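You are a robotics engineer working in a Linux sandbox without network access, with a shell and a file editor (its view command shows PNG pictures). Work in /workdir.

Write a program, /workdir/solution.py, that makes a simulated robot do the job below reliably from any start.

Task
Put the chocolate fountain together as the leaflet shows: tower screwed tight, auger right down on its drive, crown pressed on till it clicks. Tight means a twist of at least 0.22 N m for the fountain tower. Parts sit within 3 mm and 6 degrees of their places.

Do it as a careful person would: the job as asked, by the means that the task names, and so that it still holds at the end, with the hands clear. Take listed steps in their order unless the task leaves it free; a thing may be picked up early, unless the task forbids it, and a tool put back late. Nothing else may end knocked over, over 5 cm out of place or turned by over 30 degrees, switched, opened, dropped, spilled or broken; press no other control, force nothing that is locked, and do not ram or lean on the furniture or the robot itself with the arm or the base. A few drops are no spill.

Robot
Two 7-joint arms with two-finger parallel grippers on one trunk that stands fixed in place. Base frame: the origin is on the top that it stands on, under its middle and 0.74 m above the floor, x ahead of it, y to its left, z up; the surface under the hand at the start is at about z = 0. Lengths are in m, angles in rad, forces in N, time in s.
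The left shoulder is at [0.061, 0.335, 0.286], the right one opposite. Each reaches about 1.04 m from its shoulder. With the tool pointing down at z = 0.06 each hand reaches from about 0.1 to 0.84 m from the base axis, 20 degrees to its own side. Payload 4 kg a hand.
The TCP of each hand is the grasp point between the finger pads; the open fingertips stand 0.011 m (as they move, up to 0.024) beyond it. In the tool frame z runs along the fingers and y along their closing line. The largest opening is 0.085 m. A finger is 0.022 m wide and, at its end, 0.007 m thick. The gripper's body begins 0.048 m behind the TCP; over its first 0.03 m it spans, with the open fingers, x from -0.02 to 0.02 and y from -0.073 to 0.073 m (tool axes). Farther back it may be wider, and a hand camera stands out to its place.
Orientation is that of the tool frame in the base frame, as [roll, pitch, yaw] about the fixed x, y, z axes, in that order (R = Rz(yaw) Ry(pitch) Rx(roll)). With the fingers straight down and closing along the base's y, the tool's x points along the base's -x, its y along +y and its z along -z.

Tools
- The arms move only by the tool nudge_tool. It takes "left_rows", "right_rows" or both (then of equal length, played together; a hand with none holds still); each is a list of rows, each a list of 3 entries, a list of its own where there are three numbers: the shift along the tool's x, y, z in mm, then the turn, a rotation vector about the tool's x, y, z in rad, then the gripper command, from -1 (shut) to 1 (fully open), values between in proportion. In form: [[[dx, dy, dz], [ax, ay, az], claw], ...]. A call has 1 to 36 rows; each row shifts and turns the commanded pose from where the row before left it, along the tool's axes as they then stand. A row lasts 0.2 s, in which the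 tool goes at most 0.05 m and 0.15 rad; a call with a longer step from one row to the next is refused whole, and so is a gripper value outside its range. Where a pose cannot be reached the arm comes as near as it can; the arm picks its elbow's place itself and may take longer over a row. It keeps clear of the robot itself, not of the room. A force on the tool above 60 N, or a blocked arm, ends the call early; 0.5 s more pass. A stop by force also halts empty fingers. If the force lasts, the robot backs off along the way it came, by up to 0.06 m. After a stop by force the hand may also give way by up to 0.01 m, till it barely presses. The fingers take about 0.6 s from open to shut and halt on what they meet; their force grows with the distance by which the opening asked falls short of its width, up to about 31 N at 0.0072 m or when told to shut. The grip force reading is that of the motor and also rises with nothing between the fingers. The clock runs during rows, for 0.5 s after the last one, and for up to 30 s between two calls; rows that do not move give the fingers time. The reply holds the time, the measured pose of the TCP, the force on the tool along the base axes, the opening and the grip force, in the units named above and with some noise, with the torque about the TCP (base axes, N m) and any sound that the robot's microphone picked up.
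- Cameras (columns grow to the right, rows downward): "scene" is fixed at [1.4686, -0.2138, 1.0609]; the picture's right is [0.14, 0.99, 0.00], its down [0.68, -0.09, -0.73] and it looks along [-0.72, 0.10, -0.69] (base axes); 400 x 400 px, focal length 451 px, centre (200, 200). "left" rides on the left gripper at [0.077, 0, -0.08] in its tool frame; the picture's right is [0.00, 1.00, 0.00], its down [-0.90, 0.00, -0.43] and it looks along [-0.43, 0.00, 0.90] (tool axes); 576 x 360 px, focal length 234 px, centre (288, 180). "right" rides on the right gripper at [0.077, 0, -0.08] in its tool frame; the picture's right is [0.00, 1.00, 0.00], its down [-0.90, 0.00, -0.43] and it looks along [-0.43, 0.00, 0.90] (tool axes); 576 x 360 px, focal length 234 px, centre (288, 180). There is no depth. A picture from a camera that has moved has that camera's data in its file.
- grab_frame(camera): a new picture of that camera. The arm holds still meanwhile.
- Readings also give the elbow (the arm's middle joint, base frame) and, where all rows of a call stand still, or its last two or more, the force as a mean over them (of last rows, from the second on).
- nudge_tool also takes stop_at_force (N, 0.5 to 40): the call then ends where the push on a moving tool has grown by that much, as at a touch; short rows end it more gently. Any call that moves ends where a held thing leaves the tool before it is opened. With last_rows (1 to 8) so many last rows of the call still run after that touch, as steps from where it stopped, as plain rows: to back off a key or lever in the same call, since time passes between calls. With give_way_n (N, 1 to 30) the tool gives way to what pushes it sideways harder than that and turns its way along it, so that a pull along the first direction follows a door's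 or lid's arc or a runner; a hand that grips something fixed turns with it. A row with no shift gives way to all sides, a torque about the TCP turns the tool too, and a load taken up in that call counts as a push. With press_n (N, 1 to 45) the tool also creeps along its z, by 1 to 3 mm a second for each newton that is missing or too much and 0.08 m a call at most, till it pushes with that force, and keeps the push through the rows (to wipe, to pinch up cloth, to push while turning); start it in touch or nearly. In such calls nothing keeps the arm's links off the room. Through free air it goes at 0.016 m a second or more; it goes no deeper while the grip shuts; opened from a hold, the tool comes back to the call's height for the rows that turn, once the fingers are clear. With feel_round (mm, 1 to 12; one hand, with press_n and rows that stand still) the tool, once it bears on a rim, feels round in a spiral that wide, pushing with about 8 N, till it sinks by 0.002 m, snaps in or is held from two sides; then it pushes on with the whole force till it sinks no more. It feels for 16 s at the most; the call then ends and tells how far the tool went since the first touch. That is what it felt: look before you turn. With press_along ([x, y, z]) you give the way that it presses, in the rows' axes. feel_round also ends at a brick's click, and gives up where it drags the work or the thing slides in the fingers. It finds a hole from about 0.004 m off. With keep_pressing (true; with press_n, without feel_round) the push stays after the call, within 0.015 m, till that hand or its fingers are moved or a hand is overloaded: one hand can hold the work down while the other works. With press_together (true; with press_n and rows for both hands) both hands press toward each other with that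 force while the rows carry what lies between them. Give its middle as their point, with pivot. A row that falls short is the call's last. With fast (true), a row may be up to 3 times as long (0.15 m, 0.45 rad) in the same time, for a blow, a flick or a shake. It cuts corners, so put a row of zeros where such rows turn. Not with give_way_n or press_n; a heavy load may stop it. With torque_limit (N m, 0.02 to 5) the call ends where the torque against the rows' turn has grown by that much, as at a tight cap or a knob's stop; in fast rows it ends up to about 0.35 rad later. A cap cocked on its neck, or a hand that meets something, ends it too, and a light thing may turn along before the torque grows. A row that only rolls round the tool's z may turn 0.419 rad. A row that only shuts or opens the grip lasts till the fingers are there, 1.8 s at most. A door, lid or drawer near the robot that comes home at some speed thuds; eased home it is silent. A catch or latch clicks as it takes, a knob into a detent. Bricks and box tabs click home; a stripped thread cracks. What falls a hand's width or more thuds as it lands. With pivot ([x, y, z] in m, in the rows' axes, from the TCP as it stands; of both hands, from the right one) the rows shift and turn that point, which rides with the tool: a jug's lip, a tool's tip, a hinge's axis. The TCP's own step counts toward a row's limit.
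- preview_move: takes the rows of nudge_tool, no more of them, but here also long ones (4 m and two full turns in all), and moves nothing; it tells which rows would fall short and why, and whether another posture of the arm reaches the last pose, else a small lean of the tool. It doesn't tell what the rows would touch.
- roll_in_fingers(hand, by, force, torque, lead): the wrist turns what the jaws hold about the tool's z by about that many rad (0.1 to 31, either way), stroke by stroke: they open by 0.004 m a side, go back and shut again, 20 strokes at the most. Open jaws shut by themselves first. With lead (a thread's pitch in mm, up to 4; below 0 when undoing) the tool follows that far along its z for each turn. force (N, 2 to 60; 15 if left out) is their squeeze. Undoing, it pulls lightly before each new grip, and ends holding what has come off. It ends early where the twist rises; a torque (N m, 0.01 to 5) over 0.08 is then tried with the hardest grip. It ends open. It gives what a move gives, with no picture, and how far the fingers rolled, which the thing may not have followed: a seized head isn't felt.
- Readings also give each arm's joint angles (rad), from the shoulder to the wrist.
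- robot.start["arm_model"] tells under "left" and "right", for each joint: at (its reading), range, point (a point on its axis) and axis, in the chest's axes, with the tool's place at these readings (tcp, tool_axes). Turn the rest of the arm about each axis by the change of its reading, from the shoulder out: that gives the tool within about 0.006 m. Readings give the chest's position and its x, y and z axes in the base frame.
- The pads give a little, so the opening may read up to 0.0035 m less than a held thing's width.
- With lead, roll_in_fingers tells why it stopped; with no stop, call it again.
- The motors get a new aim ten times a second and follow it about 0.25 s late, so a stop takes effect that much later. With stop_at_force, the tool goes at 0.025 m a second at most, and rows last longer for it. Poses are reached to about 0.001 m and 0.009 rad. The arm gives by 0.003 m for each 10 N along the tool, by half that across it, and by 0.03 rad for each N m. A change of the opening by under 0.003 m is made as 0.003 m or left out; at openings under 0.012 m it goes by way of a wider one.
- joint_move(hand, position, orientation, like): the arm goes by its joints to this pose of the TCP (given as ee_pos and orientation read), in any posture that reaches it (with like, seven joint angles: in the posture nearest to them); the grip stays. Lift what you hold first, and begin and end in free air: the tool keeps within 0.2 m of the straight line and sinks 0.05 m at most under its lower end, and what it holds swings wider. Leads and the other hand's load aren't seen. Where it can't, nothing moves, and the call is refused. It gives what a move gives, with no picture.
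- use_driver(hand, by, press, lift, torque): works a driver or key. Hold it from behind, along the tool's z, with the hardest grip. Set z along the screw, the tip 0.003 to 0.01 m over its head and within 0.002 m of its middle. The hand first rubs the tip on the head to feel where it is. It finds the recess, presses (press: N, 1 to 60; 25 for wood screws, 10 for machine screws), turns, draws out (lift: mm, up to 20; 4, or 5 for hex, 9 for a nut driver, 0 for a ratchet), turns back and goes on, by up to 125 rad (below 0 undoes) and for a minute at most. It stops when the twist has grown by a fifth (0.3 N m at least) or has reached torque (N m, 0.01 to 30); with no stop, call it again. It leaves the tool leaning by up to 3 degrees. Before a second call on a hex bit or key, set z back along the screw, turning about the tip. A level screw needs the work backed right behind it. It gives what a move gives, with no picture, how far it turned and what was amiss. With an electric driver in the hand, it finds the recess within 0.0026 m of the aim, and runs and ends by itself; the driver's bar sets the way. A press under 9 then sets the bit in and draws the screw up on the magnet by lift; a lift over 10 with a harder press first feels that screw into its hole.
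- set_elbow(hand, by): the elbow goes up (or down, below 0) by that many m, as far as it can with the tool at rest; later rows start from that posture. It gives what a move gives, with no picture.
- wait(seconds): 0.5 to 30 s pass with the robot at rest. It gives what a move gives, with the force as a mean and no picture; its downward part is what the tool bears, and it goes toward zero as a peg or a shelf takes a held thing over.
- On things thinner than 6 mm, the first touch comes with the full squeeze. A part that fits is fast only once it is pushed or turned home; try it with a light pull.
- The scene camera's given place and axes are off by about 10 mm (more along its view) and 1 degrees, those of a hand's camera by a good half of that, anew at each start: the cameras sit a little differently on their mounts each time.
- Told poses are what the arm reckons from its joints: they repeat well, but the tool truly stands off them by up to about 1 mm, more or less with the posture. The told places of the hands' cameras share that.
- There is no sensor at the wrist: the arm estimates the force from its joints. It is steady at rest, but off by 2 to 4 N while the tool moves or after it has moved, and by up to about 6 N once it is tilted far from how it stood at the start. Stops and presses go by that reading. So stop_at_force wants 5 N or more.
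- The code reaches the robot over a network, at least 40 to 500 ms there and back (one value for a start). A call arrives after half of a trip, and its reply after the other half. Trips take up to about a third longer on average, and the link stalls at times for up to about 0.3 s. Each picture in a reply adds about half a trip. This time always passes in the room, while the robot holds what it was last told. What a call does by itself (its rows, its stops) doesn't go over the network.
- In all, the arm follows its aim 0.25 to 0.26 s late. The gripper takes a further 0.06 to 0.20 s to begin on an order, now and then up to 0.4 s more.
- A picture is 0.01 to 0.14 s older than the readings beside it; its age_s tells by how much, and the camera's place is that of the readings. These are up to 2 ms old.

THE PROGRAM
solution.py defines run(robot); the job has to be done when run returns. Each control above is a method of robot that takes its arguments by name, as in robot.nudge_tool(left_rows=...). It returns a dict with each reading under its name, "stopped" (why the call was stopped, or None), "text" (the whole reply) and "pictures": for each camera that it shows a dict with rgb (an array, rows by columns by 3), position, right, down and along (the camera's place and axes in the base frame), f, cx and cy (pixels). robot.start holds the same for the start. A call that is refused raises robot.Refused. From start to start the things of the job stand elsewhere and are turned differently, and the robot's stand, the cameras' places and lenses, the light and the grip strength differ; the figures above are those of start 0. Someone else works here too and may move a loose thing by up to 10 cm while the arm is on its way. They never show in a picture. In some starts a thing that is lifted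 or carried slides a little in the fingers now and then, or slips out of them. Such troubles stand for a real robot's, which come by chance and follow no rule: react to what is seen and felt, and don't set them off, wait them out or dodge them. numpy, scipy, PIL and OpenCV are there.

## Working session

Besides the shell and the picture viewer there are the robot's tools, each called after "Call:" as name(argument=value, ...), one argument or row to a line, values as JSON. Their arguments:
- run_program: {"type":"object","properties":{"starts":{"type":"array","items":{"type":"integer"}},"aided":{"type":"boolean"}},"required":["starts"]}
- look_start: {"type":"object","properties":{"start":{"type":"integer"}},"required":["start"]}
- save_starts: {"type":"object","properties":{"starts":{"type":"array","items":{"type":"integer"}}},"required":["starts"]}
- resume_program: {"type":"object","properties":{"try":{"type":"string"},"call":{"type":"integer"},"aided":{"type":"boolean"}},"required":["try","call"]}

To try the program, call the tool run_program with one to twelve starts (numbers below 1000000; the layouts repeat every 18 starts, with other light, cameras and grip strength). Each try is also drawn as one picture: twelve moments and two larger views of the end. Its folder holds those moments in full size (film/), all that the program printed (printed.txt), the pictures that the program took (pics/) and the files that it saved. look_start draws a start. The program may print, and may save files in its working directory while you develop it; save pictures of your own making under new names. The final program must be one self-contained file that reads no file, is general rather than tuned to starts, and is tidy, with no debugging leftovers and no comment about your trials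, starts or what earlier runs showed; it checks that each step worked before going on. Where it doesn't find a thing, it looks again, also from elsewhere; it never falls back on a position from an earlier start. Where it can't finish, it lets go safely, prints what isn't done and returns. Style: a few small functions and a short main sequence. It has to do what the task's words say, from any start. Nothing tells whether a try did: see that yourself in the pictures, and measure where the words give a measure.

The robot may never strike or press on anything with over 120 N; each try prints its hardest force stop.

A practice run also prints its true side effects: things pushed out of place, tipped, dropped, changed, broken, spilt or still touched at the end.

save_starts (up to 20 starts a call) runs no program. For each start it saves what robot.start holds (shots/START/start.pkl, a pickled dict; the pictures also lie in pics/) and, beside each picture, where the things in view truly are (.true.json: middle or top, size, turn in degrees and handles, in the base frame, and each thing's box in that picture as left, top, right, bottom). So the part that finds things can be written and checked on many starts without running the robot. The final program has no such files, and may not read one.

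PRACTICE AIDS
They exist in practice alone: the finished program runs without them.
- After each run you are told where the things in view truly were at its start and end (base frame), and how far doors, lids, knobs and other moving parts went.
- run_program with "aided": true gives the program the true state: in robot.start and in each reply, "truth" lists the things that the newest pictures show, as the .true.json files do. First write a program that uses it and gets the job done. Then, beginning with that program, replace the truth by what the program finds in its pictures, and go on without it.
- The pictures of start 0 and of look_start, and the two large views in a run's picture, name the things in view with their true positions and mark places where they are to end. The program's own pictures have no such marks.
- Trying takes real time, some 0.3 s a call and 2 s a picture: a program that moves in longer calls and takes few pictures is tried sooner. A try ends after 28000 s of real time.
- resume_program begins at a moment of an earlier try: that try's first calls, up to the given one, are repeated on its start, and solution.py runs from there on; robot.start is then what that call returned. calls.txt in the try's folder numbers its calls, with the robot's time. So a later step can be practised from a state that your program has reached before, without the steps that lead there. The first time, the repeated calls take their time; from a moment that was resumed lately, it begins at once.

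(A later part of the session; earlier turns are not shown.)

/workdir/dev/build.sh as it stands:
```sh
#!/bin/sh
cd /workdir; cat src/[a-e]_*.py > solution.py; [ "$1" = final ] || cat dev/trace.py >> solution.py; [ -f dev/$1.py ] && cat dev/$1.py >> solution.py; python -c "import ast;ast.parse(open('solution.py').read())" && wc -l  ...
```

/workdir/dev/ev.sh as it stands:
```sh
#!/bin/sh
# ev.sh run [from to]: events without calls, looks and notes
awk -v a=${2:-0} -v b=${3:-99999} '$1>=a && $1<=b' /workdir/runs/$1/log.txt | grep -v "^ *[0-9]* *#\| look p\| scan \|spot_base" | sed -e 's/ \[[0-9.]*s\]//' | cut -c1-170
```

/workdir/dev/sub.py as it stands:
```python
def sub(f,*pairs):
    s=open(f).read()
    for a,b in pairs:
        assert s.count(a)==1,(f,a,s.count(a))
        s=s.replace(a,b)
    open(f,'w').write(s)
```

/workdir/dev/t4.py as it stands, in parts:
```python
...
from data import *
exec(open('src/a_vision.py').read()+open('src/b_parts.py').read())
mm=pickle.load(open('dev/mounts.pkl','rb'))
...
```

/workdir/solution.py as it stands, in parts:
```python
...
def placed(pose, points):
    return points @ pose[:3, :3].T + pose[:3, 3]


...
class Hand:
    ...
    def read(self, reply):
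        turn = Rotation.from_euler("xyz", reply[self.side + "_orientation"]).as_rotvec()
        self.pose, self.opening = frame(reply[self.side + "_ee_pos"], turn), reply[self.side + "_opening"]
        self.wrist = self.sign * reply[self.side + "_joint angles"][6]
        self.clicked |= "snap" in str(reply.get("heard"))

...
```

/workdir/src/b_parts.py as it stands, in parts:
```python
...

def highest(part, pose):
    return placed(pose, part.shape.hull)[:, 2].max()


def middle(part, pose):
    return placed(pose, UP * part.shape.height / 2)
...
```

```bash
cd /workdir; sh dev/ev.sh 025_start159 | tail -40; cat runs/025_start159/printed.txt
```

```text
 514 study small tier (243.8,40.8,41.3) t124.0 ERR(0.9,-0.0,1.2) tt124 ['0.36', '0.21', '0.36', '0.22']
 514 choose_grip small tier left lean 62 x-head -80
 531 close_look (244.1,41.1,41.3) t124.0 ERR(1.0,0.2,1.2) tt124 0.72 0.52 0.67
 536 measure_held (0.6,30.4,35.2) ax(-0.3,-52.6,85.1) ERR(0.7,0.2,0.6) tt125 0.52 0.67 0.68
 543 measure_held (-2.3,32.0,40.5) ax(-4.6,-51.9,85.3) ERR(-0.9,-3.8,-1.5) tt146 0.67 0.68 0.80
 568    MOVED small tier [0.451, 0.096, 0.381] [0.423, 0.056, 0.203] t 1
 568 measure_held (-30.2,0.3,25.2) ax(92.7,-1.1,-37.5) ERR(0.8,-0.4,0.8) tt1 0.68 0.80 0.71
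 568 track_fountain moved 0.7 (487.5,-66.4) ERR(0.5,-0.4,-0.5) tt0 0.80 0.71 0.60
 572    MOVED small tier [0.423, 0.056, 0.203] [0.488, -0.066, 0.294] t 1
 572 measure_held (-30.0,0.1,24.8) ax(93.0,-0.5,-36.8) ERR(0.1,-0.2,0.5) tt1 0.71 0.60 0.69
 574    MOVED small tier [0.488, -0.066, 0.294] [0.487, -0.066, 0.289] t 0
 576    MOVED small tier [0.487, -0.066, 0.289] [0.488, -0.066, 0.24] t 0
 578    MOVED small tier [0.488, -0.066, 0.24] [0.488, -0.066, 0.205] t 0
 578 lower True (488.1,-65.8,190.8) t0.3
 580 track_fountain moved 0.1 (487.4,-66.5) ERR(0.4,-0.5,-0.5) tt0 0.60 0.69 0.54
 580 on_fountain small tier (487.4,-66.4,189.9) t0.0 ERR(-0.6,-0.4,-0.6) tt0 0.54 0.46 0.47
 580 install small tier DONE [0.19, 0.219]
 580 choose_grip crown right lean 0 x-head 56
 597 close_look (205.8,124.9,8.0) t0.0 ERR(-0.2,-0.1,0.0) tt0 0.60 0.46 0.63
 609 measure_held (-0.7,0.1,35.5) ax(-0.0,-0.8,-100.0) ERR(-0.2,0.3,0.5) tt0 0.46 0.63 0.66
 609 track_fountain moved 1.0 (487.2,-65.5) ERR(0.2,0.5,-0.5) tt0 0.63 0.66 0.72
 612 measure_held (-0.4,0.2,35.6) ax(-0.7,-0.4,-100.0) ERR(0.6,0.1,0.4) tt0 0.66 0.72 0.66
 619 lower True (487.3,-65.2,227.4) t0.2
 621 track_fountain moved 0.9 (488.0,-65.3) ERR(1.0,0.7,-0.5) tt0 0.72 0.66 0.55
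 621 on_fountain crown (487.6,-65.3,227.8) t0.0 ERR(0.6,0.7,0.8) tt0 0.55 0.62 0.62
 629 track_fountain moved 0.3 (488.2,-65.6) ERR(1.2,0.4,-0.5) tt0 0.62 0.62 0.66
 637 track_fountain moved 0.2 (488.0,-65.7) ERR(1.0,0.3,-0.5) tt0 0.62 0.66 0.63
 637 on_fountain crown (487.8,-66.0,226.7) t0.0 ERR(0.8,0.0,0.7) tt0 0.63 0.59 0.58
 637 install crown DONE [0.226, 0.256]
```

View /workdir/runs/025_start159/film.png

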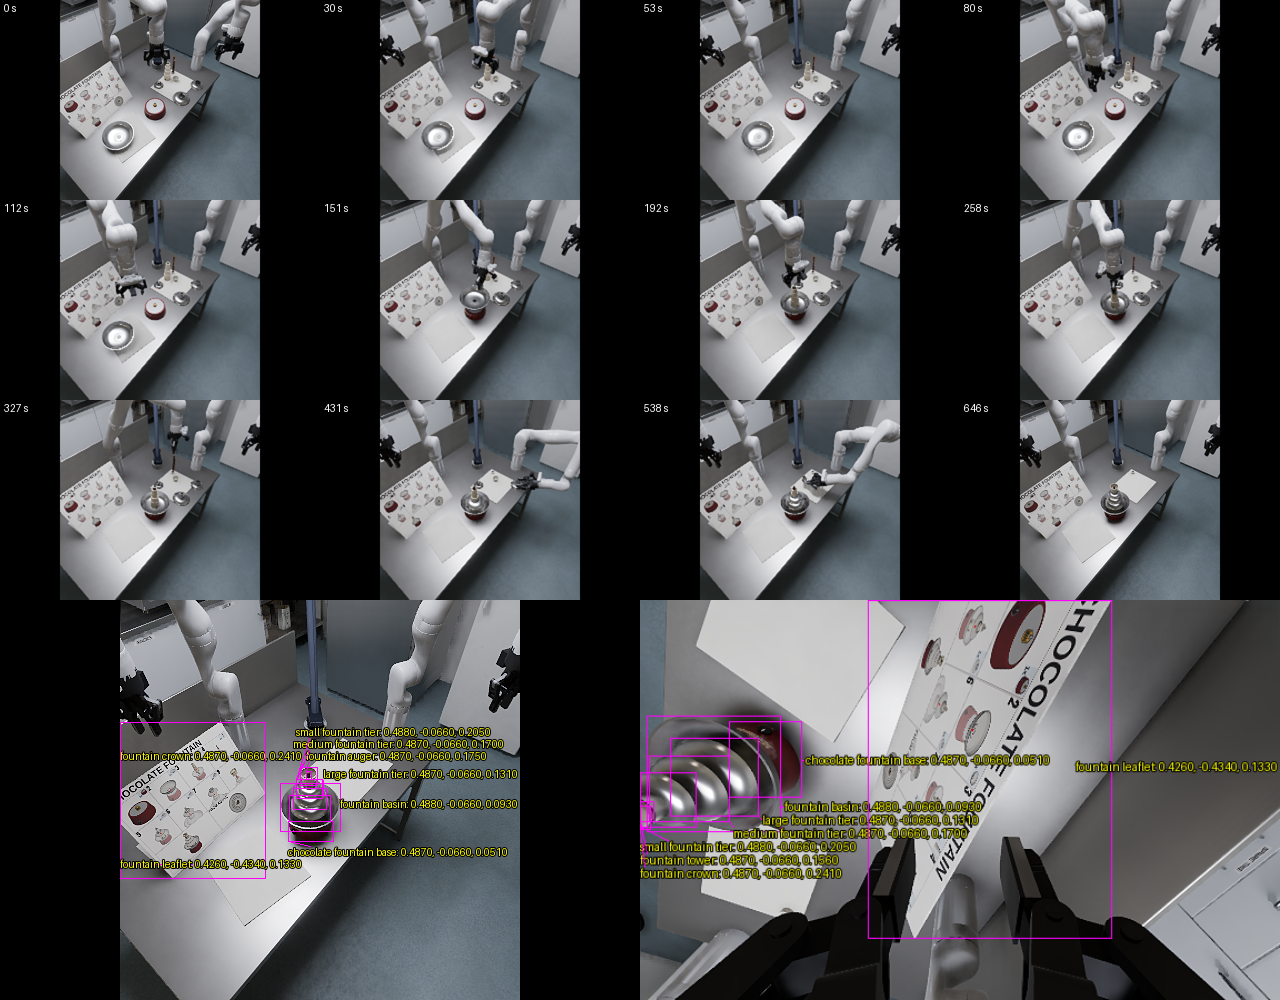

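```bash
cd /workdir; sh dev/build.sh final; awk 'length>120' solution.py | wc -l; python -m pyflakes solution.py 2>&1 | head; python - <<'E'
import ast,re,collections
s=open('/workdir/solution.py').read(); t=ast.parse(s)
names=collections.Counter(re.findall(r'[A-Za-z_]\w*',s))
for n in ast.walk(t):
    if isinstance(n,(ast.FunctionDef,ast.ClassDef)) and names[n.name]<2: print('unused',n.name)
    if isinstance(n,ast.Name) and isinstance(n.ctx,ast.Store) and names[n.id]<2: print('unused var',n.id)
    if isinstance(n,ast.Attribute) and isinstance(n.ctx,ast.Store) and names[n.attr]<2: print('unused attr',n.attr)
print(sorted(((n.end_lineno-n.lineno+1,n.name) for n in ast.walk(t) if isinstance(n,ast.FunctionDef)),reverse=True)[:8])
E
grep -n "open(\|truth\|print(" solution.py; cp solution.py final_v025.py
```

```text
1199 solution.py
0
python3.13: No module named pyflakes
unused highest
unused run
[(22, 'calibrate'), (21, '__init__'), (19, 'take'), (19, 'hand_over'), (18, 'fit'), (18, 'choose_grip'), (16, 'fit_mount'), (16, 'edge_points')]
1163:        print(trouble)
1196:        print("The fountain is put together.")
1198:        print(f"Stopped: {trouble}. Not done:", ", ".join(part.name for part in STEPS if part not in bench.built))
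```

```bash
cd /workdir; python - <<'E'
exec(open('dev/sub.py').read())
sub('src/b_parts.py',('''def highest(part, pose):
    return placed(pose, part.shape.hull)[:, 2].max()


''',''))
E
sh dev/build.sh final; grep -c highest solution.py; python -c "import solution"; cp solution.py final_v025.py
```

```text
1195 solution.py
0
```

Call:
run_program(
  starts=[1008,1009,1010,1011,1012,1013,1014,1015,1016,1017,1018,1019],
  aided=false,
)

```text
start 1008: the program ran to its end; ended at 564 s after 278 calls; force stops 0; side effects: none; picture: runs/026_start1008/film.png
truly, at the start (base frame, m): chocolate fountain base middle [0.433, -0.094, 0.051], turned 127.0 degrees; fountain basin middle [0.697, -0.305, 0.029], turned 166.0 degrees; fountain auger middle [0.11, 0.093, 0.093], turned 143.0 degrees; large fountain tier middle [0.363, 0.113, 0.027], turned 163.0 degrees; medium fountain tier middle [0.23, 0.248, 0.024], turned -90.0 degrees; small fountain tier middle [0.244, -0.025, 0.023], turned 71.0 degrees; fountain tower middle [0.181, 0.047, 0.088], turned 143.0 degrees; fountain crown middle [0.197, 0.115, 0.023], turned 143.0 degrees; basin board middle [0.64, -0.288, 0.004], turned 131.0 degrees; fountain leaflet middle [0.467, -0.501, 0.133], turned 142.0 degrees; fountain parts board middle [0.245, 0.099, 0.011], turned 143.0 degrees
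truly, at the end (base frame, m): chocolate fountain base middle [0.433, -0.094, 0.051], turned 127.0 degrees; fountain basin middle [0.433, -0.094, 0.093], turned -178.0 degrees; fountain auger middle [0.433, -0.094, 0.175], turned 135.0 degrees; large fountain tier middle [0.433, -0.094, 0.131], turned -177.0 degrees; medium fountain tier middle [0.432, -0.093, 0.17], turned -75.0 degrees; small fountain tier middle [0.433, -0.094, 0.205], turned 83.0 degrees; fountain tower middle [0.433, -0.094, 0.156], turned 105.0 degrees; fountain crown middle [0.433, -0.094, 0.241], turned 134.0 degrees; fountain leaflet middle [0.467, -0.501, 0.133], turned 142.0 degrees
The fountain is put together.

start 1009: the program ran to its end; ended at 582 s after 274 calls; force stops 0; side effects: none; picture: runs/026_start1009/film.png
truly, at the start (base frame, m): chocolate fountain base middle [0.502, -0.04, 0.051], turned -145.0 degrees; fountain basin middle [0.664, -0.313, 0.029], turned 33.0 degrees; fountain auger middle [0.117, 0.117, 0.093], turned 135.0 degrees; large fountain tier middle [0.336, 0.091, 0.027], turned 135.0 degrees; medium fountain tier middle [0.288, 0.265, 0.023], turned -102.0 degrees; small fountain tier middle [0.258, -0.011, 0.023], turned 135.0 degrees; fountain tower middle [0.18, 0.06, 0.088], turned 135.0 degrees; fountain crown middle [0.206, 0.125, 0.023], turned 135.0 degrees; fountain parts board middle [0.251, 0.103, 0.011], turned 135.0 degrees
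truly, at the end (base frame, m): chocolate fountain base middle [0.503, -0.039, 0.051], turned -145.0 degrees; fountain basin middle [0.503, -0.039, 0.093], turned 66.0 degrees; fountain auger middle [0.503, -0.039, 0.175], turned 127.0 degrees; large fountain tier middle [0.502, -0.039, 0.131], turned 155.0 degrees; medium fountain tier middle [0.502, -0.038, 0.17], turned -90.0 degrees; small fountain tier middle [0.502, -0.039, 0.205], turned 173.0 degrees; fountain tower middle [0.503, -0.039, 0.156], turned 106.0 degrees; fountain crown middle [0.503, -0.039, 0.241], turned 135.0 degrees; fountain leaflet middle [0.411, -0.458, 0.133], turned 127.0 degrees
The fountain is put together.

start 1010: the program ran to its end; ended at 508 s after 269 calls; force stops 0; side effects: none; picture: runs/026_start1010/film.png
truly, at the start (base frame, m): chocolate fountain base middle [0.389, -0.141, 0.051], turned -139.0 degrees; fountain basin middle [0.606, -0.329, 0.029], turned 141.0 degrees; fountain auger middle [0.081, 0.081, 0.093], turned 135.0 degrees; large fountain tier middle [0.325, 0.062, 0.027], turned -34.0 degrees; medium fountain tier middle [0.26, 0.232, 0.022], turned 17.0 degrees; small fountain tier middle [0.223, -0.046, 0.023], turned 135.0 degrees; fountain tower middle [0.145, 0.025, 0.088], turned 135.0 degrees; fountain crown middle [0.17, 0.09, 0.023], turned 135.0 degrees; basin board middle [0.606, -0.329, 0.004], turned 141.0 degrees; fountain parts board middle [0.216, 0.067, 0.011], turned 135.0 degrees; fountain leaflet middle [0.394, -0.53, 0.133], turned 144.0 degrees
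truly, at the end (base frame, m): chocolate fountain base middle [0.389, -0.141, 0.051], turned -139.0 degrees; fountain basin middle [0.39, -0.141, 0.093], turned 135.0 degrees; fountain auger middle [0.389, -0.141, 0.175], turned 126.0 degrees; large fountain tier middle [0.389, -0.14, 0.131], turned -27.0 degrees; medium fountain tier middle [0.389, -0.141, 0.17], turned 32.0 degrees; small fountain tier middle [0.389, -0.141, 0.205], turned 151.0 degrees; fountain tower middle [0.389, -0.141, 0.156], turned 100.0 degrees; fountain crown middle [0.389, -0.141, 0.241], turned 121.0 degrees; fountain leaflet middle [0.394, -0.53, 0.133], turned 144.0 degrees
The fountain is put together.

start 1011: the program ran to its end; ended at 674 s after 310 calls; force stops 0; side effects: none; picture: runs/026_start1011/film.png
truly, at the start (base frame, m): chocolate fountain base middle [0.455, -0.093, 0.051], turned 112.0 degrees; fountain basin middle [0.702, -0.314, 0.029], turned -32.0 degrees; fountain auger middle [0.109, 0.097, 0.093], turned 142.0 degrees; large fountain tier middle [0.329, 0.097, 0.027], turned 142.0 degrees; medium fountain tier middle [0.227, 0.23, 0.025], turned 124.0 degrees; small fountain tier middle [0.264, -0.013, 0.023], turned 142.0 degrees; fountain tower middle [0.178, 0.048, 0.088], turned 142.0 degrees; fountain crown middle [0.196, 0.115, 0.023], turned 142.0 degrees; fountain parts board middle [0.244, 0.098, 0.011], turned 142.0 degrees; fountain leaflet middle [0.434, -0.435, 0.133], turned 135.0 degrees; basin board middle [0.656, -0.294, 0.004], turned 145.0 degrees
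truly, at the end (base frame, m): chocolate fountain base middle [0.455, -0.091, 0.051], turned 112.0 degrees; fountain basin middle [0.456, -0.092, 0.093], turned -23.0 degrees; fountain auger middle [0.455, -0.092, 0.175], turned 120.0 degrees; large fountain tier middle [0.455, -0.092, 0.131], turned 164.0 degrees; medium fountain tier middle [0.456, -0.092, 0.17], turned 152.0 degrees; small fountain tier middle [0.455, -0.092, 0.205], turned 161.0 degrees; fountain tower middle [0.455, -0.091, 0.156], turned 111.0 degrees; fountain crown middle [0.455, -0.091, 0.241], turned 136.0 degrees; fountain leaflet middle [0.434, -0.435, 0.133], turned 135.0 degrees
the basin slipped out of the fingers
The fountain is put together.

start 1012: the program ran to its end; ended at 592 s after 298 calls; force stops 0; side effects: none; picture: runs/026_start1012/film.png
truly, at the start (base frame, m): chocolate fountain base middle [0.446, -0.087, 0.051], turned -161.0 degrees; fountain basin middle [0.697, -0.301, 0.029], turned 4.0 degrees; fountain auger middle [0.113, 0.108, 0.093], turned 135.0 degrees; large fountain tier middle [0.357, 0.094, 0.027], turned 43.0 degrees; medium fountain tier middle [0.277, 0.251, 0.024], turned -58.0 degrees; small fountain tier middle [0.254, -0.02, 0.023], turned 135.0 degrees; fountain tower middle [0.179, 0.031, 0.032], turned -168.0 degrees; fountain crown middle [0.203, 0.116, 0.023], turned 135.0 degrees; fountain parts board middle [0.248, 0.093, 0.011], turned 135.0 degrees; basin board middle [0.651, -0.264, 0.004], turned 149.0 degrees; fountain leaflet middle [0.408, -0.474, 0.133], turned 146.0 degrees
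truly, at the end (base frame, m): chocolate fountain base middle [0.447, -0.088, 0.051], turned -161.0 degrees; fountain basin middle [0.446, -0.088, 0.093], turned 9.0 degrees; fountain auger middle [0.446, -0.087, 0.175], turned 130.0 degrees; large fountain tier middle [0.447, -0.087, 0.131], turned 63.0 degrees; medium fountain tier middle [0.447, -0.087, 0.17], turned -44.0 degrees; small fountain tier middle [0.447, -0.087, 0.205], turned 146.0 degrees; fountain tower middle [0.447, -0.088, 0.156], turned 68.0 degrees; fountain crown middle [0.447, -0.088, 0.241], turned 120.0 degrees; fountain leaflet middle [0.408, -0.474, 0.133], turned 146.0 degrees
The fountain is put together.

start 1013: the program ran to its end; ended at 689 s after 295 calls; force stops 0; side effects: none; picture: runs/026_start1013/film.png
truly, at the start (base frame, m): chocolate fountain base middle [0.444, -0.088, 0.051], turned 143.0 degrees; fountain basin middle [0.67, -0.283, 0.029], turned -117.0 degrees; fountain auger middle [0.117, 0.117, 0.093], turned 135.0 degrees; large fountain tier middle [0.389, 0.132, 0.027], turned -175.0 degrees; medium fountain tier middle [0.236, 0.3, 0.021], turned -58.0 degrees; small fountain tier middle [0.258, -0.011, 0.023], turned 135.0 degrees; fountain tower middle [0.18, 0.06, 0.088], turned 135.0 degrees; fountain crown middle [0.206, 0.125, 0.023], turned 135.0 degrees; fountain parts board middle [0.251, 0.103, 0.011], turned 135.0 degrees; basin board middle [0.636, -0.272, 0.004], turned 145.0 degrees
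truly, at the end (base frame, m): chocolate fountain base middle [0.444, -0.088, 0.051], turned 143.0 degrees; fountain basin middle [0.444, -0.088, 0.093], turned -120.0 degrees; fountain auger middle [0.444, -0.087, 0.175], turned 126.0 degrees; large fountain tier middle [0.445, -0.087, 0.131], turned -172.0 degrees; medium fountain tier middle [0.444, -0.087, 0.17], turned -43.0 degrees; small fountain tier middle [0.444, -0.088, 0.205], turned 156.0 degrees; fountain tower middle [0.444, -0.088, 0.156], turned 126.0 degrees; fountain crown middle [0.444, -0.088, 0.241], turned 120.0 degrees; fountain leaflet middle [0.446, -0.491, 0.133], turned 137.0 degrees
The fountain is put together.

start 1014: the program ran to its end; ended at 588 s after 274 calls; force stops 0; side effects: none; picture: runs/026_start1014/film.png
truly, at the start (base frame, m): chocolate fountain base middle [0.464, -0.098, 0.051], turned 36.0 degrees; fountain basin middle [0.668, -0.268, 0.029], turned 52.0 degrees; fountain auger middle [0.117, 0.117, 0.093], turned 135.0 degrees; large fountain tier middle [0.377, 0.131, 0.027], turned -117.0 degrees; medium fountain tier middle [0.235, 0.273, 0.022], turned -6.0 degrees; small fountain tier middle [0.258, -0.011, 0.023], turned 135.0 degrees; fountain tower middle [0.18, 0.06, 0.088], turned 135.0 degrees; fountain crown middle [0.206, 0.125, 0.023], turned 135.0 degrees; fountain parts board middle [0.251, 0.103, 0.011], turned 135.0 degrees
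truly, at the end (base frame, m): chocolate fountain base middle [0.464, -0.098, 0.051], turned 36.0 degrees; fountain basin middle [0.464, -0.098, 0.093], turned 66.0 degrees; fountain auger middle [0.464, -0.098, 0.175], turned 129.0 degrees; large fountain tier middle [0.464, -0.098, 0.131], turned -104.0 degrees; medium fountain tier middle [0.464, -0.098, 0.17], turned 24.0 degrees; small fountain tier middle [0.464, -0.098, 0.205], turned 163.0 degrees; fountain tower middle [0.464, -0.098, 0.156], turned 98.0 degrees; fountain crown middle [0.464, -0.098, 0.241], turned 119.0 degrees; fountain leaflet middle [0.466, -0.475, 0.133], turned 140.0 degrees
The fountain is put together.

start 1015: the program ran to its end; ended at 728 s after 331 calls; force stops 0; side effects: none; picture: runs/026_start1015/film.png
truly, at the start (base frame, m): chocolate fountain base middle [0.496, -0.038, 0.051], turned 156.0 degrees; fountain basin middle [0.657, -0.257, 0.029], turned 146.0 degrees; fountain auger middle [0.117, 0.117, 0.093], turned 135.0 degrees; large fountain tier middle [0.393, 0.111, 0.025], turned 134.0 degrees; medium fountain tier middle [0.255, 0.272, 0.022], turned -152.0 degrees; small fountain tier middle [0.233, -0.04, 0.023], turned -164.0 degrees; fountain tower middle [0.18, 0.06, 0.088], turned 135.0 degrees; fountain crown middle [0.206, 0.125, 0.023], turned 135.0 degrees; fountain parts board middle [0.251, 0.103, 0.011], turned 135.0 degrees
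truly, at the end (base frame, m): chocolate fountain base middle [0.496, -0.038, 0.051], turned 156.0 degrees; fountain basin middle [0.496, -0.037, 0.093], turned 166.0 degrees; fountain auger middle [0.496, -0.038, 0.175], turned 131.0 degrees; large fountain tier middle [0.496, -0.038, 0.131], turned 129.0 degrees; medium fountain tier middle [0.496, -0.037, 0.17], turned -143.0 degrees; small fountain tier middle [0.495, -0.038, 0.205], turned -125.0 degrees; fountain tower middle [0.496, -0.038, 0.156], turned 112.0 degrees; fountain crown middle [0.496, -0.038, 0.241], turned 132.0 degrees; fountain leaflet middle [0.415, -0.472, 0.133], turned 131.0 degrees
the auger slipped out of the fingers
the medium tier slipped out of the fingers
The fountain is put together.

start 1016: the program ran to its end; ended at 915 s after 330 calls; force stops 0; side effects: none; picture: runs/026_start1016/film.png
truly, at the start (base frame, m): chocolate fountain base middle [0.47, -0.053, 0.051], turned -159.0 degrees; fountain basin middle [0.686, -0.307, 0.029], turned -92.0 degrees; fountain auger middle [0.117, 0.117, 0.093], turned 135.0 degrees; large fountain tier middle [0.336, 0.091, 0.027], turned 135.0 degrees; medium fountain tier middle [0.266, 0.221, 0.025], turned 135.0 degrees; small fountain tier middle [0.23, -0.03, 0.023], turned 14.0 degrees; fountain tower middle [0.18, 0.06, 0.088], turned 135.0 degrees; fountain crown middle [0.206, 0.125, 0.023], turned 135.0 degrees; fountain parts board middle [0.251, 0.103, 0.011], turned 135.0 degrees
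truly, at the end (base frame, m): chocolate fountain base middle [0.47, -0.053, 0.051], turned -160.0 degrees; fountain basin middle [0.47, -0.053, 0.093], turned -72.0 degrees; fountain auger middle [0.055, 0.253, 0.01], turned 129.0 degrees; large fountain tier middle [0.336, 0.091, 0.027], turned 135.0 degrees; medium fountain tier middle [0.266, 0.221, 0.025], turned 135.0 degrees; small fountain tier middle [0.23, -0.03, 0.023], turned 14.0 degrees; fountain tower middle [0.47, -0.053, 0.156], turned 103.0 degrees; fountain crown middle [0.206, 0.125, 0.023], turned 135.0 degrees; fountain leaflet middle [0.43, -0.467, 0.133], turned 126.0 degrees
the auger does not go down
no hand reaches the auger
no hand reaches the auger
no hand reaches the auger
no hand reaches the auger
no hand reaches the auger
no hand reaches the auger
no hand reaches the auger
Stopped: the auger could not be put in its place. Not done: auger, large tier, medium tier, small tier, crown

start 1017: the program ran to its end; ended at 655 s after 297 calls; force stops 0; side effects: none; picture: runs/026_start1017/film.png
truly, at the start (base frame, m): chocolate fountain base middle [0.421, -0.098, 0.051], turned 164.0 degrees; fountain basin middle [0.704, -0.304, 0.029], turned -118.0 degrees; fountain auger middle [0.117, 0.117, 0.093], turned 135.0 degrees; large fountain tier middle [0.395, 0.146, 0.026], turned 51.0 degrees; medium fountain tier middle [0.235, 0.299, 0.021], turned 55.0 degrees; small fountain tier middle [0.238, -0.008, 0.023], turned 141.0 degrees; fountain tower middle [0.18, 0.06, 0.088], turned 135.0 degrees; fountain crown middle [0.221, 0.139, 0.023], turned 11.0 degrees; fountain parts board middle [0.251, 0.103, 0.011], turned 135.0 degrees
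truly, at the end (base frame, m): chocolate fountain base middle [0.421, -0.097, 0.051], turned 164.0 degrees; fountain basin middle [0.422, -0.097, 0.093], turned -120.0 degrees; fountain auger middle [0.421, -0.097, 0.175], turned 123.0 degrees; large fountain tier middle [0.421, -0.097, 0.131], turned 51.0 degrees; medium fountain tier middle [0.421, -0.097, 0.17], turned 53.0 degrees; small fountain tier middle [0.421, -0.098, 0.205], turned 167.0 degrees; fountain tower middle [0.421, -0.097, 0.156], turned 120.0 degrees; fountain crown middle [0.421, -0.097, 0.241], turned 0.0 degrees; fountain leaflet middle [0.408, -0.458, 0.133], turned 144.0 degrees
The fountain is put together.

start 1018: the program ran to its end; ended at 762 s after 390 calls; force stops 0; side effects: none; picture: runs/026_start1018/film.png
truly, at the start (base frame, m): chocolate fountain base middle [0.456, -0.039, 0.051], turned 126.0 degrees; fountain basin middle [0.643, -0.24, 0.029], turned -138.0 degrees; fountain auger middle [0.117, 0.187, 0.093], turned 135.0 degrees; large fountain tier middle [0.393, 0.194, 0.026], turned 176.0 degrees; medium fountain tier middle [0.23, 0.34, 0.022], turned 64.0 degrees; small fountain tier middle [0.286, 0.092, 0.023], turned -49.0 degrees; fountain tower middle [0.18, 0.131, 0.088], turned 135.0 degrees; fountain crown middle [0.206, 0.196, 0.023], turned 135.0 degrees; fountain parts board middle [0.251, 0.173, 0.011], turned 135.0 degrees
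truly, at the end (base frame, m): chocolate fountain base middle [0.481, 0.032, 0.051], turned 117.0 degrees; fountain basin middle [0.481, 0.031, 0.093], turned -142.0 degrees; fountain auger middle [0.481, 0.032, 0.175], turned 141.0 degrees; large fountain tier middle [0.481, 0.033, 0.131], turned 177.0 degrees; medium fountain tier middle [0.481, 0.033, 0.17], turned 76.0 degrees; small fountain tier middle [0.481, 0.032, 0.205], turned -25.0 degrees; fountain tower middle [0.481, 0.032, 0.156], turned 114.0 degrees; fountain crown middle [0.481, 0.032, 0.241], turned 135.0 degrees; fountain leaflet middle [0.399, -0.38, 0.133], turned 132.0 degrees
the basin slipped out of the fingers
The fountain is put together.

start 1019: the program ran to its end; ended at 827 s after 314 calls; force stops 0; side effects: none; picture: runs/026_start1019/film.png
truly, at the start (base frame, m): chocolate fountain base middle [0.46, -0.022, 0.051], turned 28.0 degrees; fountain basin middle [0.673, -0.22, 0.029], turned 102.0 degrees; fountain auger middle [0.117, 0.179, 0.093], turned 136.0 degrees; large fountain tier middle [0.387, 0.197, 0.027], turned 166.0 degrees; medium fountain tier middle [0.218, 0.333, 0.022], turned 7.0 degrees; small fountain tier middle [0.261, 0.055, 0.023], turned 136.0 degrees; fountain tower middle [0.182, 0.124, 0.088], turned 136.0 degrees; fountain crown middle [0.206, 0.19, 0.023], turned 136.0 degrees; fountain parts board middle [0.252, 0.168, 0.011], turned 136.0 degrees
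truly, at the end (base frame, m): chocolate fountain base middle [0.46, -0.022, 0.051], turned 28.0 degrees; fountain basin middle [0.461, -0.022, 0.093], turned 122.0 degrees; fountain auger middle [0.283, -0.069, 0.011], turned -37.0 degrees; large fountain tier middle [0.387, 0.197, 0.027], turned 166.0 degrees; medium fountain tier middle [0.218, 0.333, 0.022], turned 7.0 degrees; small fountain tier middle [0.261, 0.055, 0.023], turned 136.0 degrees; fountain tower middle [0.46, -0.022, 0.156], turned 118.0 degrees; fountain crown middle [0.206, 0.19, 0.023], turned 136.0 degrees; fountain leaflet middle [0.438, -0.375, 0.133], turned 132.0 degrees
no hand reaches the auger
no hand reaches the auger
no hand reaches the auger
no hand reaches the auger
no hand reaches the auger
no hand reaches the auger
no hand reaches the auger
Stopped: the auger could not be put in its place. Not done: auger, large tier, medium tier, small tier, crown
```

```bash
cd /workdir; ls runs/026_start1016 runs/026_start1016/pics | head -30; ls runs/026_start1016/pics | wc -l; sed -n 150,260p runs/026_start1016/calls.txt | cut -c1-140
```

```text
runs/026_start1016:
calls.txt
film
film.png
pics
printed.txt
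solution.py

runs/026_start1016/pics:
000_left.json
000_left.png
000_right.json
000_right.png
000_scene.json
000_scene.png
012_left.json
012_left.png
014_left.json
014_left.png
018_left.json
018_left.png
022_left.json
022_left.png
026_left.json
026_left.png
029_left.json
029_left.png
034_left.json
034_left.png
042_right.json
136
150 310.1 s nudge_tool
151 311.9 s nudge_tool
152 315.2 s nudge_tool
153 316.2 s nudge_tool
154 318.0 s nudge_tool
155 322.7 s nudge_tool
156 324.1 s nudge_tool
157 325.1 s nudge_tool
158 327.4 s nudge_tool
159 328.3 s nudge_tool
160 330.2 s nudge_tool
161 331.4 s nudge_tool
162 332.7 s nudge_tool
163 333.9 s nudge_tool
164 335.1 s nudge_tool
165 336.2 s nudge_tool
166 336.6 s grab_frame
167 337.8 s preview_move
168 339.0 s nudge_tool
169 342.7 s nudge_tool
170 347.0 s nudge_tool
171 347.3 s grab_frame
172 349.5 s nudge_tool
173 349.8 s grab_frame
174 354.8 s nudge_tool
175 356.2 s nudge_tool
176 357.5 s nudge_tool
177 357.8 s preview_move
178 361.6 s nudge_tool
179 361.9 s grab_frame
180 367.0 s nudge_tool
181 367.3 s grab_frame
182 370.9 s nudge_tool
183 372.0 s nudge_tool
184 378.6 s nudge_tool
185 396.0 s nudge_tool
186 412.9 s nudge_tool
187 419.7 s nudge_tool
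188 420.1 s preview_move
189 423.2 s nudge_tool
190 423.5 s grab_frame
191 428.8 s nudge_tool
192 429.0 s grab_frame
193 432.5 s nudge_tool
194 433.7 s nudge_tool
195 440.1 s nudge_tool
196 457.4 s nudge_tool
197 474.4 s nudge_tool
198 481.2 s nudge_tool
199 481.6 s preview_move
200 484.6 s nudge_tool
201 485.0 s grab_frame
202 490.1 s nudge_tool
203 490.4 s grab_frame
204 494.0 s nudge_tool
205 495.4 s nudge_tool
206 512.8 s nudge_tool
207 529.8 s nudge_tool
208 531.0 s nudge_tool
209 536.6 s nudge_tool
210 537.9 s nudge_tool
211 539.1 s nudge_tool
212 540.3 s nudge_tool
213 542.0 s nudge_tool
214 546.7 s joint_move
215 547.1 s preview_move
216 552.5 s nudge_tool
217 553.5 s nudge_tool
218 553.7 s grab_frame
219 555.5 s nudge_tool
220 555.8 s grab_frame
221 583.5 s preview_move
222 585.5 s nudge_tool
223 586.5 s nudge_tool
224 586.7 s grab_frame
225 588.4 s nudge_tool
226 588.7 s grab_frame
227 593.1 s nudge_tool
228 596.7 s joint_move
229 597.1 s preview_move
230 597.5 s preview_move
231 597.9 s preview_move
232 598.2 s preview_move
233 602.2 s nudge_tool
234 603.2 s nudge_tool
235 603.5 s grab_frame
236 605.1 s nudge_tool
237 605.4 s grab_frame
238 634.9 s preview_move
239 638.1 s nudge_tool
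240 639.1 s nudge_tool
241 639.4 s grab_frame
242 641.1 s nudge_tool
243 641.4 s grab_frame
244 646.0 s nudge_tool
245 649.6 s joint_move
246 649.9 s preview_move
247 650.5 s preview_move
248 650.9 s preview_move
249 651.2 s preview_move
250 655.2 s nudge_tool
251 656.2 s nudge_tool
252 656.5 s grab_frame
253 658.2 s nudge_tool
254 658.5 s grab_frame
255 688.2 s preview_move
256 691.6 s nudge_tool
257 692.6 s nudge_tool
258 692.8 s grab_frame
259 694.5 s nudge_tool
260 694.7 s grab_frame
```

View /workdir/runs/026_start1016/film.png

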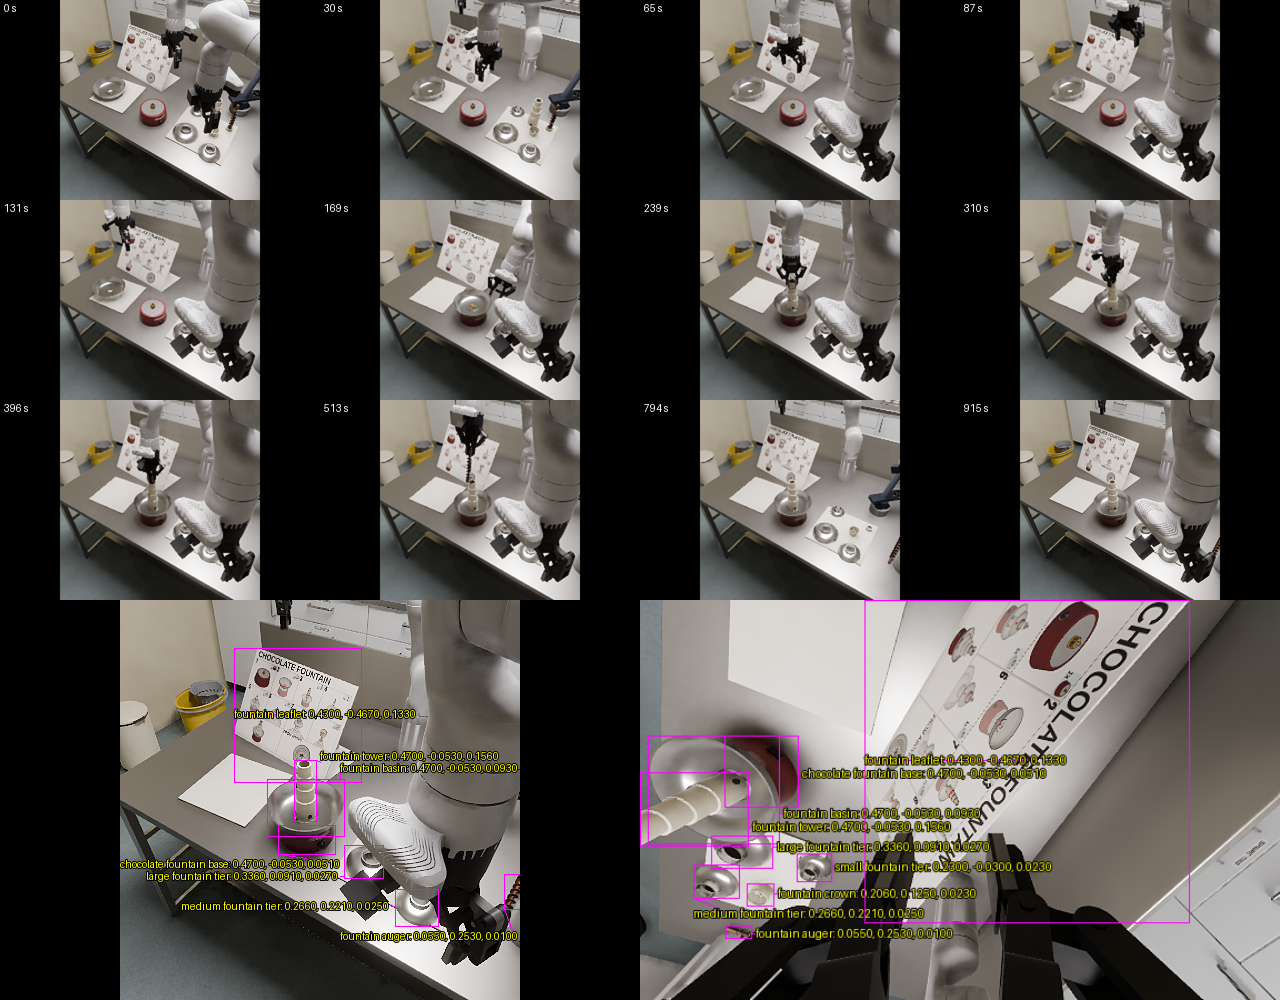

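View /workdir/runs/026_start1019/film.png

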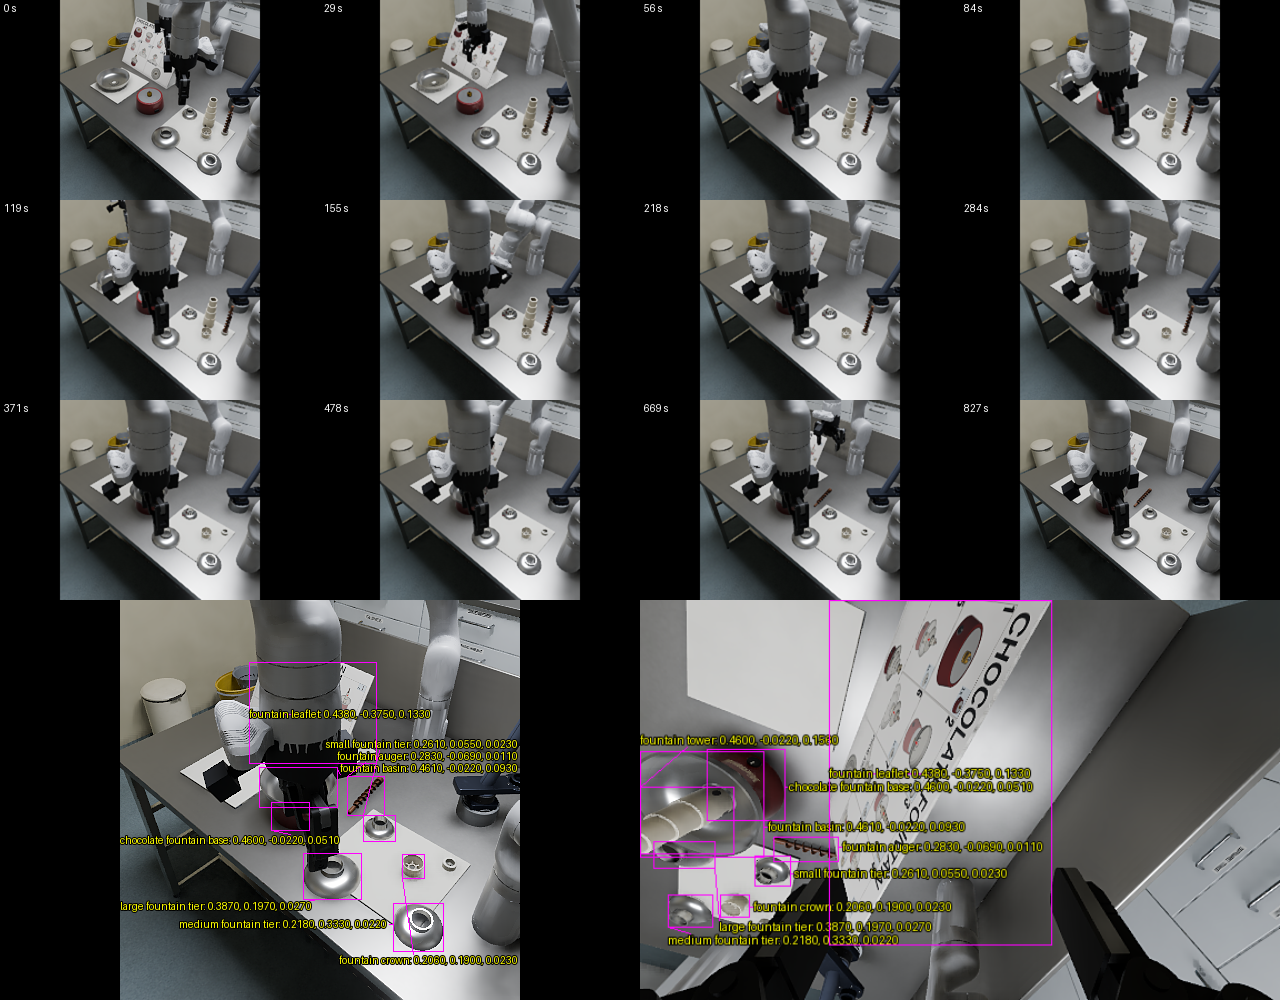

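```bash
cd /workdir; ls runs/026_start1019/pics | grep png | tr '\n' ' '; echo; awk 'NR>=135 && NR<=215' runs/026_start1019/calls.txt | awk '{printf "%s:%s:%s ", $1,$2,substr($4,1,4)}'; echo; cat runs/026_start1019/pics/000_right.json; cat dev/mont.py dev/crop.py; ls runs/026_start1019/film
```

```text
000_left.png 000_right.png 000_scene.png 012_left.png 014_left.png 018_left.png 021_left.png 025_left.png 028_left.png 032_left.png 035_left.png 043_right.png 045_right.png 049_right.png 052_right.png 056_right.png 059_right.png 063_right.png 066_right.png 074_left.png 076_left.png 091_right.png 093_right.png 101_right.png 108_right.png 110_right.png 117_right.png 123_right.png 130_right.png 132_right.png 139_right.png 143_right.png 185_right.png 191_left.png 193_left.png 203_right.png 205_right.png 211_right.png 214_right.png 225_right.png 227_right.png 236_right.png 239_right.png 247_right.png 251_right.png 253_right.png 257_right.png 259_right.png 264_right.png 266_right.png 272_right.png 274_right.png 279_right.png 281_right.png 287_right.png 289_right.png 294_right.png 296_right.png 302_right.png 304_right.png 309_right.png 311_right.png 317_right.png 319_right.png 324_right.png 326_right.png 332_right.png 334_right.png 339_right.png 341_right.png 347_right.png 349_right.png 354_right.png 356_right.png 
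135:235.0:nudg 136:236.6:nudg 137:241.4:nudg 138:242.5:nudg 139:244.2:nudg 140:252.8:nudg 141:254.5:nudg 142:258.5:nudg 143:259.5:nudg 144:260.7:nudg 145:269.0:nudg 146:270.2:nudg 147:272.5:nudg 148:274.5:nudg 149:275.3:nudg 150:277.0:nudg 151:281.7:nudg 152:282.7:nudg 153:283.5:nudg 154:284.6:nudg 155:285.4:nudg 156:285.5:grab 157:287.0:nudg 158:290.0:join 159:290.1:prev 160:294.4:nudg 161:295.3:nudg 162:295.3:grab 163:296.9:nudg 164:297.0:grab 165:307.1:nudg 166:309.9:join 167:310.1:prev 168:311.1:nudg 169:316.2:nudg 170:324.1:nudg 171:324.9:nudg 172:325.0:grab 173:327.7:nudg 174:327.8:grab 175:331.9:nudg 176:333.1:nudg 177:334.1:nudg 178:334.4:prev 179:338.0:nudg 180:338.1:grab 181:342.9:nudg 182:343.0:grab 183:346.1:nudg 184:347.3:nudg 185:353.4:nudg 186:370.6:nudg 187:387.4:nudg 188:393.8:nudg 189:394.0:prev 190:396.5:nudg 191:396.6:grab 192:401.9:nudg 193:402.0:grab 194:405.5:nudg 195:406.7:nudg 196:423.9:nudg 197:440.7:nudg 198:441.6:nudg 199:441.8:prev 200:444.2:nudg 201:444.3:grab 202:449.2:nudg 203:449.3:grab 204:453.3:nudg 205:454.3:nudg 206:460.2:nudg 207:478.1:nudg 208:480.0:nudg 209:481.0:nudg 210:481.1:grab 211:481.5:prev 212:483.5:nudg 213:485.0:nudg 214:485.1:grab 215:486.6:nudg 
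{"position": [0.2987, 0.0206, 0.4259], "right": [0.0003, 1.0, 0.0013], "down": [0.9025, -0.0008, 0.4309], "along": [0.4309, 0.001, -0.9025], "f": 234.0, "cx": 288.0, "cy": 180.0, "age_s": 0.081}import sys
from PIL import Image, ImageDraw
out=sys.argv[1]; cols=int(sys.argv[2]); sc=float(sys.argv[3]); fs=sys.argv[4:]
ims=[Image.open(f).convert('RGB') for f in fs]
ims=[i.resize((int(i.width*sc),int(i.height*sc)),Image.LANCZOS) for i in ims]
w=max(i.width for i in ims); h=max(i.height for i in ims)
W=Image.new('RGB',(w*cols,h*((len(ims)+cols-1)//cols)))
for k,i in enumerate(ims):
    ImageDraw.Draw(i).text((3,3),fs[k].split('/')[-1][:-4],fill=(255,255,0))
    W.paste(i,((k%cols)*w,(k//cols)*h))
W.save(out)
import sys
from PIL import Image, ImageDraw
# out cols size  file:x:y:half ...
out=sys.argv[1]; cols=int(sys.argv[2]); S=int(sys.argv[3]); specs=sys.argv[4:]
W=Image.new('RGB',(S*cols,S*((len(specs)+cols-1)//cols)))
for k,s in enumerate(specs):
    f,x,y,h=s.split(':'); x,y,h=int(x),int(y),int(h)
    im=Image.open(f).convert('RGB').crop((x-h,y-h,x+h,y+h)).resize((S,S),Image.BICUBIC)
    ImageDraw.Draw(im).text((3,3),s.split('/')[-1],fill=(255,255,0))
    W.paste(im,((k%cols)*S,(k//cols)*S))
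W.save(out)
00_0s.png
01_29s.png
02_56s.png
03_84s.png
04_119s.png
05_155s.png
06_218s.png
07_284s.png
08_371s.png
09_478s.png
10_669s.png
11_827s.png
```

```bash
cd /workdir; p=runs/026_start1019/pics; python dev/mont.py /tmp/m.png 3 0.9 $p/205_right.png $p/211_right.png $p/214_right.png $p/225_right.png $p/227_right.png $p/236_right.png $p/239_right.png $p/247_right.png $p/251_right.png; p=runs/026_start1016/pics; ls $p | grep png | tr '\n' ' ' | cut -c500-900
```

```text
ight.png 229_right.png 240_right.png 242_right.png 259_left.png 261_left.png 266_left.png 268_left.png 277_left.png 279_left.png 284_left.png 286_left.png 295_left.png 297_left.png 302_left.png 304_left.png 313_left.png 315_left.png 320_left.png 322_left.png 331_left.png 333_left.png 338_left.png 340_left.png 349_left.png 351_left.png 356_left.png 358_left.png 367_left.png 369_left.png 374_left.png
```

View /tmp/m.png

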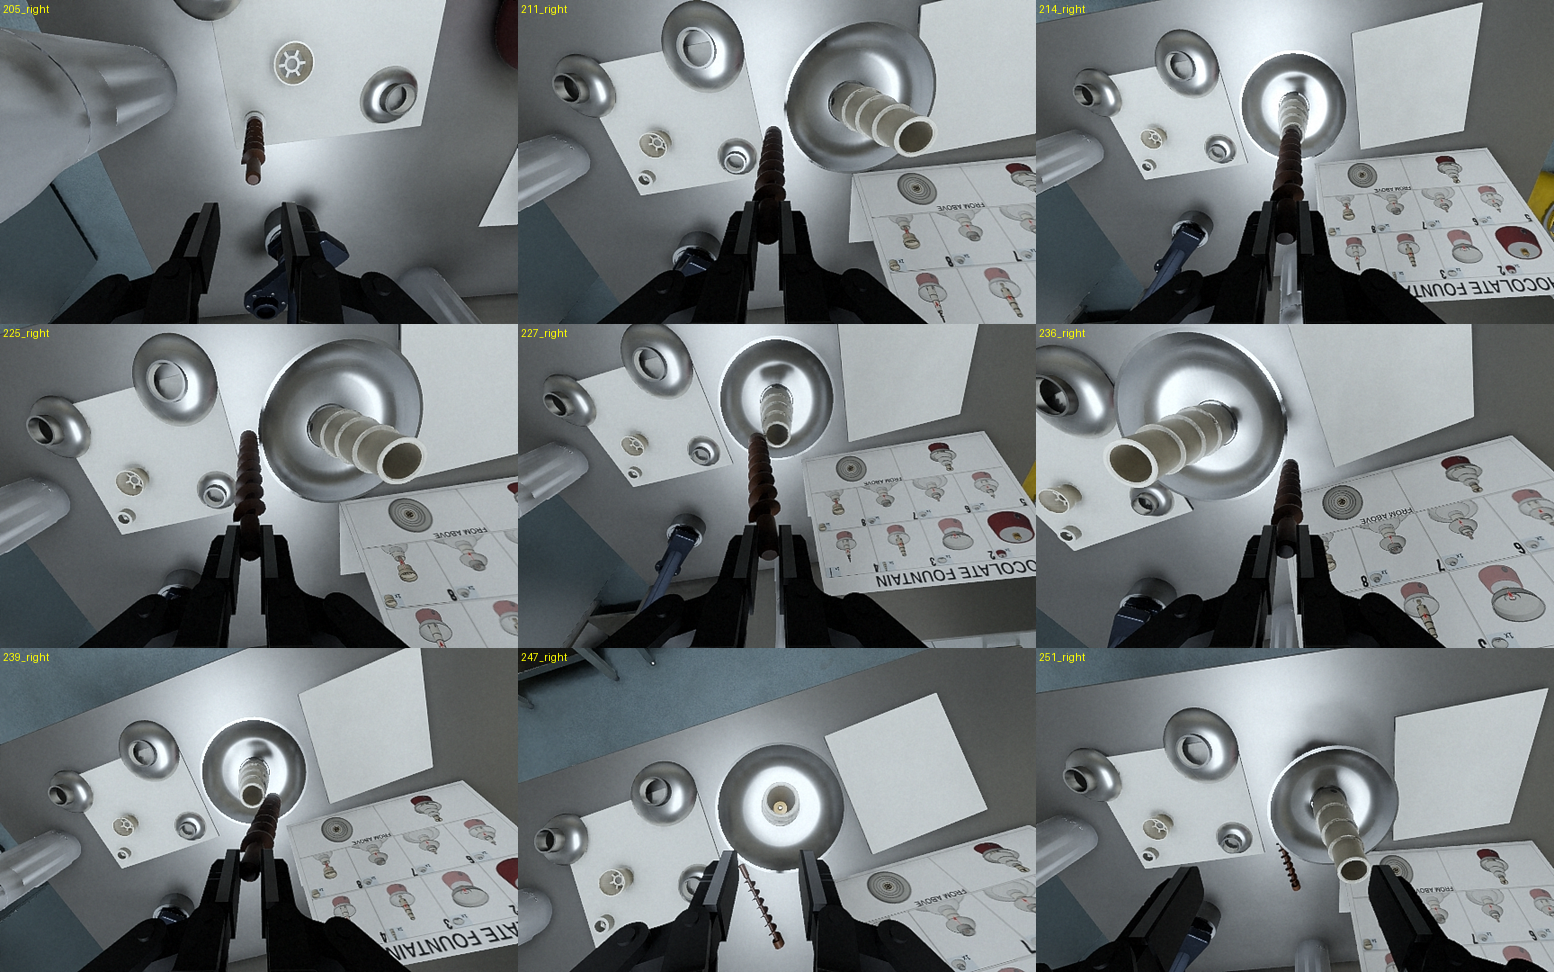

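Call:
save_starts(
  starts=[1016,1019],
)

```text
shots/1016: start.pkl, pics/000_scene.true.json, pics/000_right.true.json, pics/000_left.true.json
shots/1019: start.pkl, pics/000_scene.true.json, pics/000_right.true.json, pics/000_left.true.json
```

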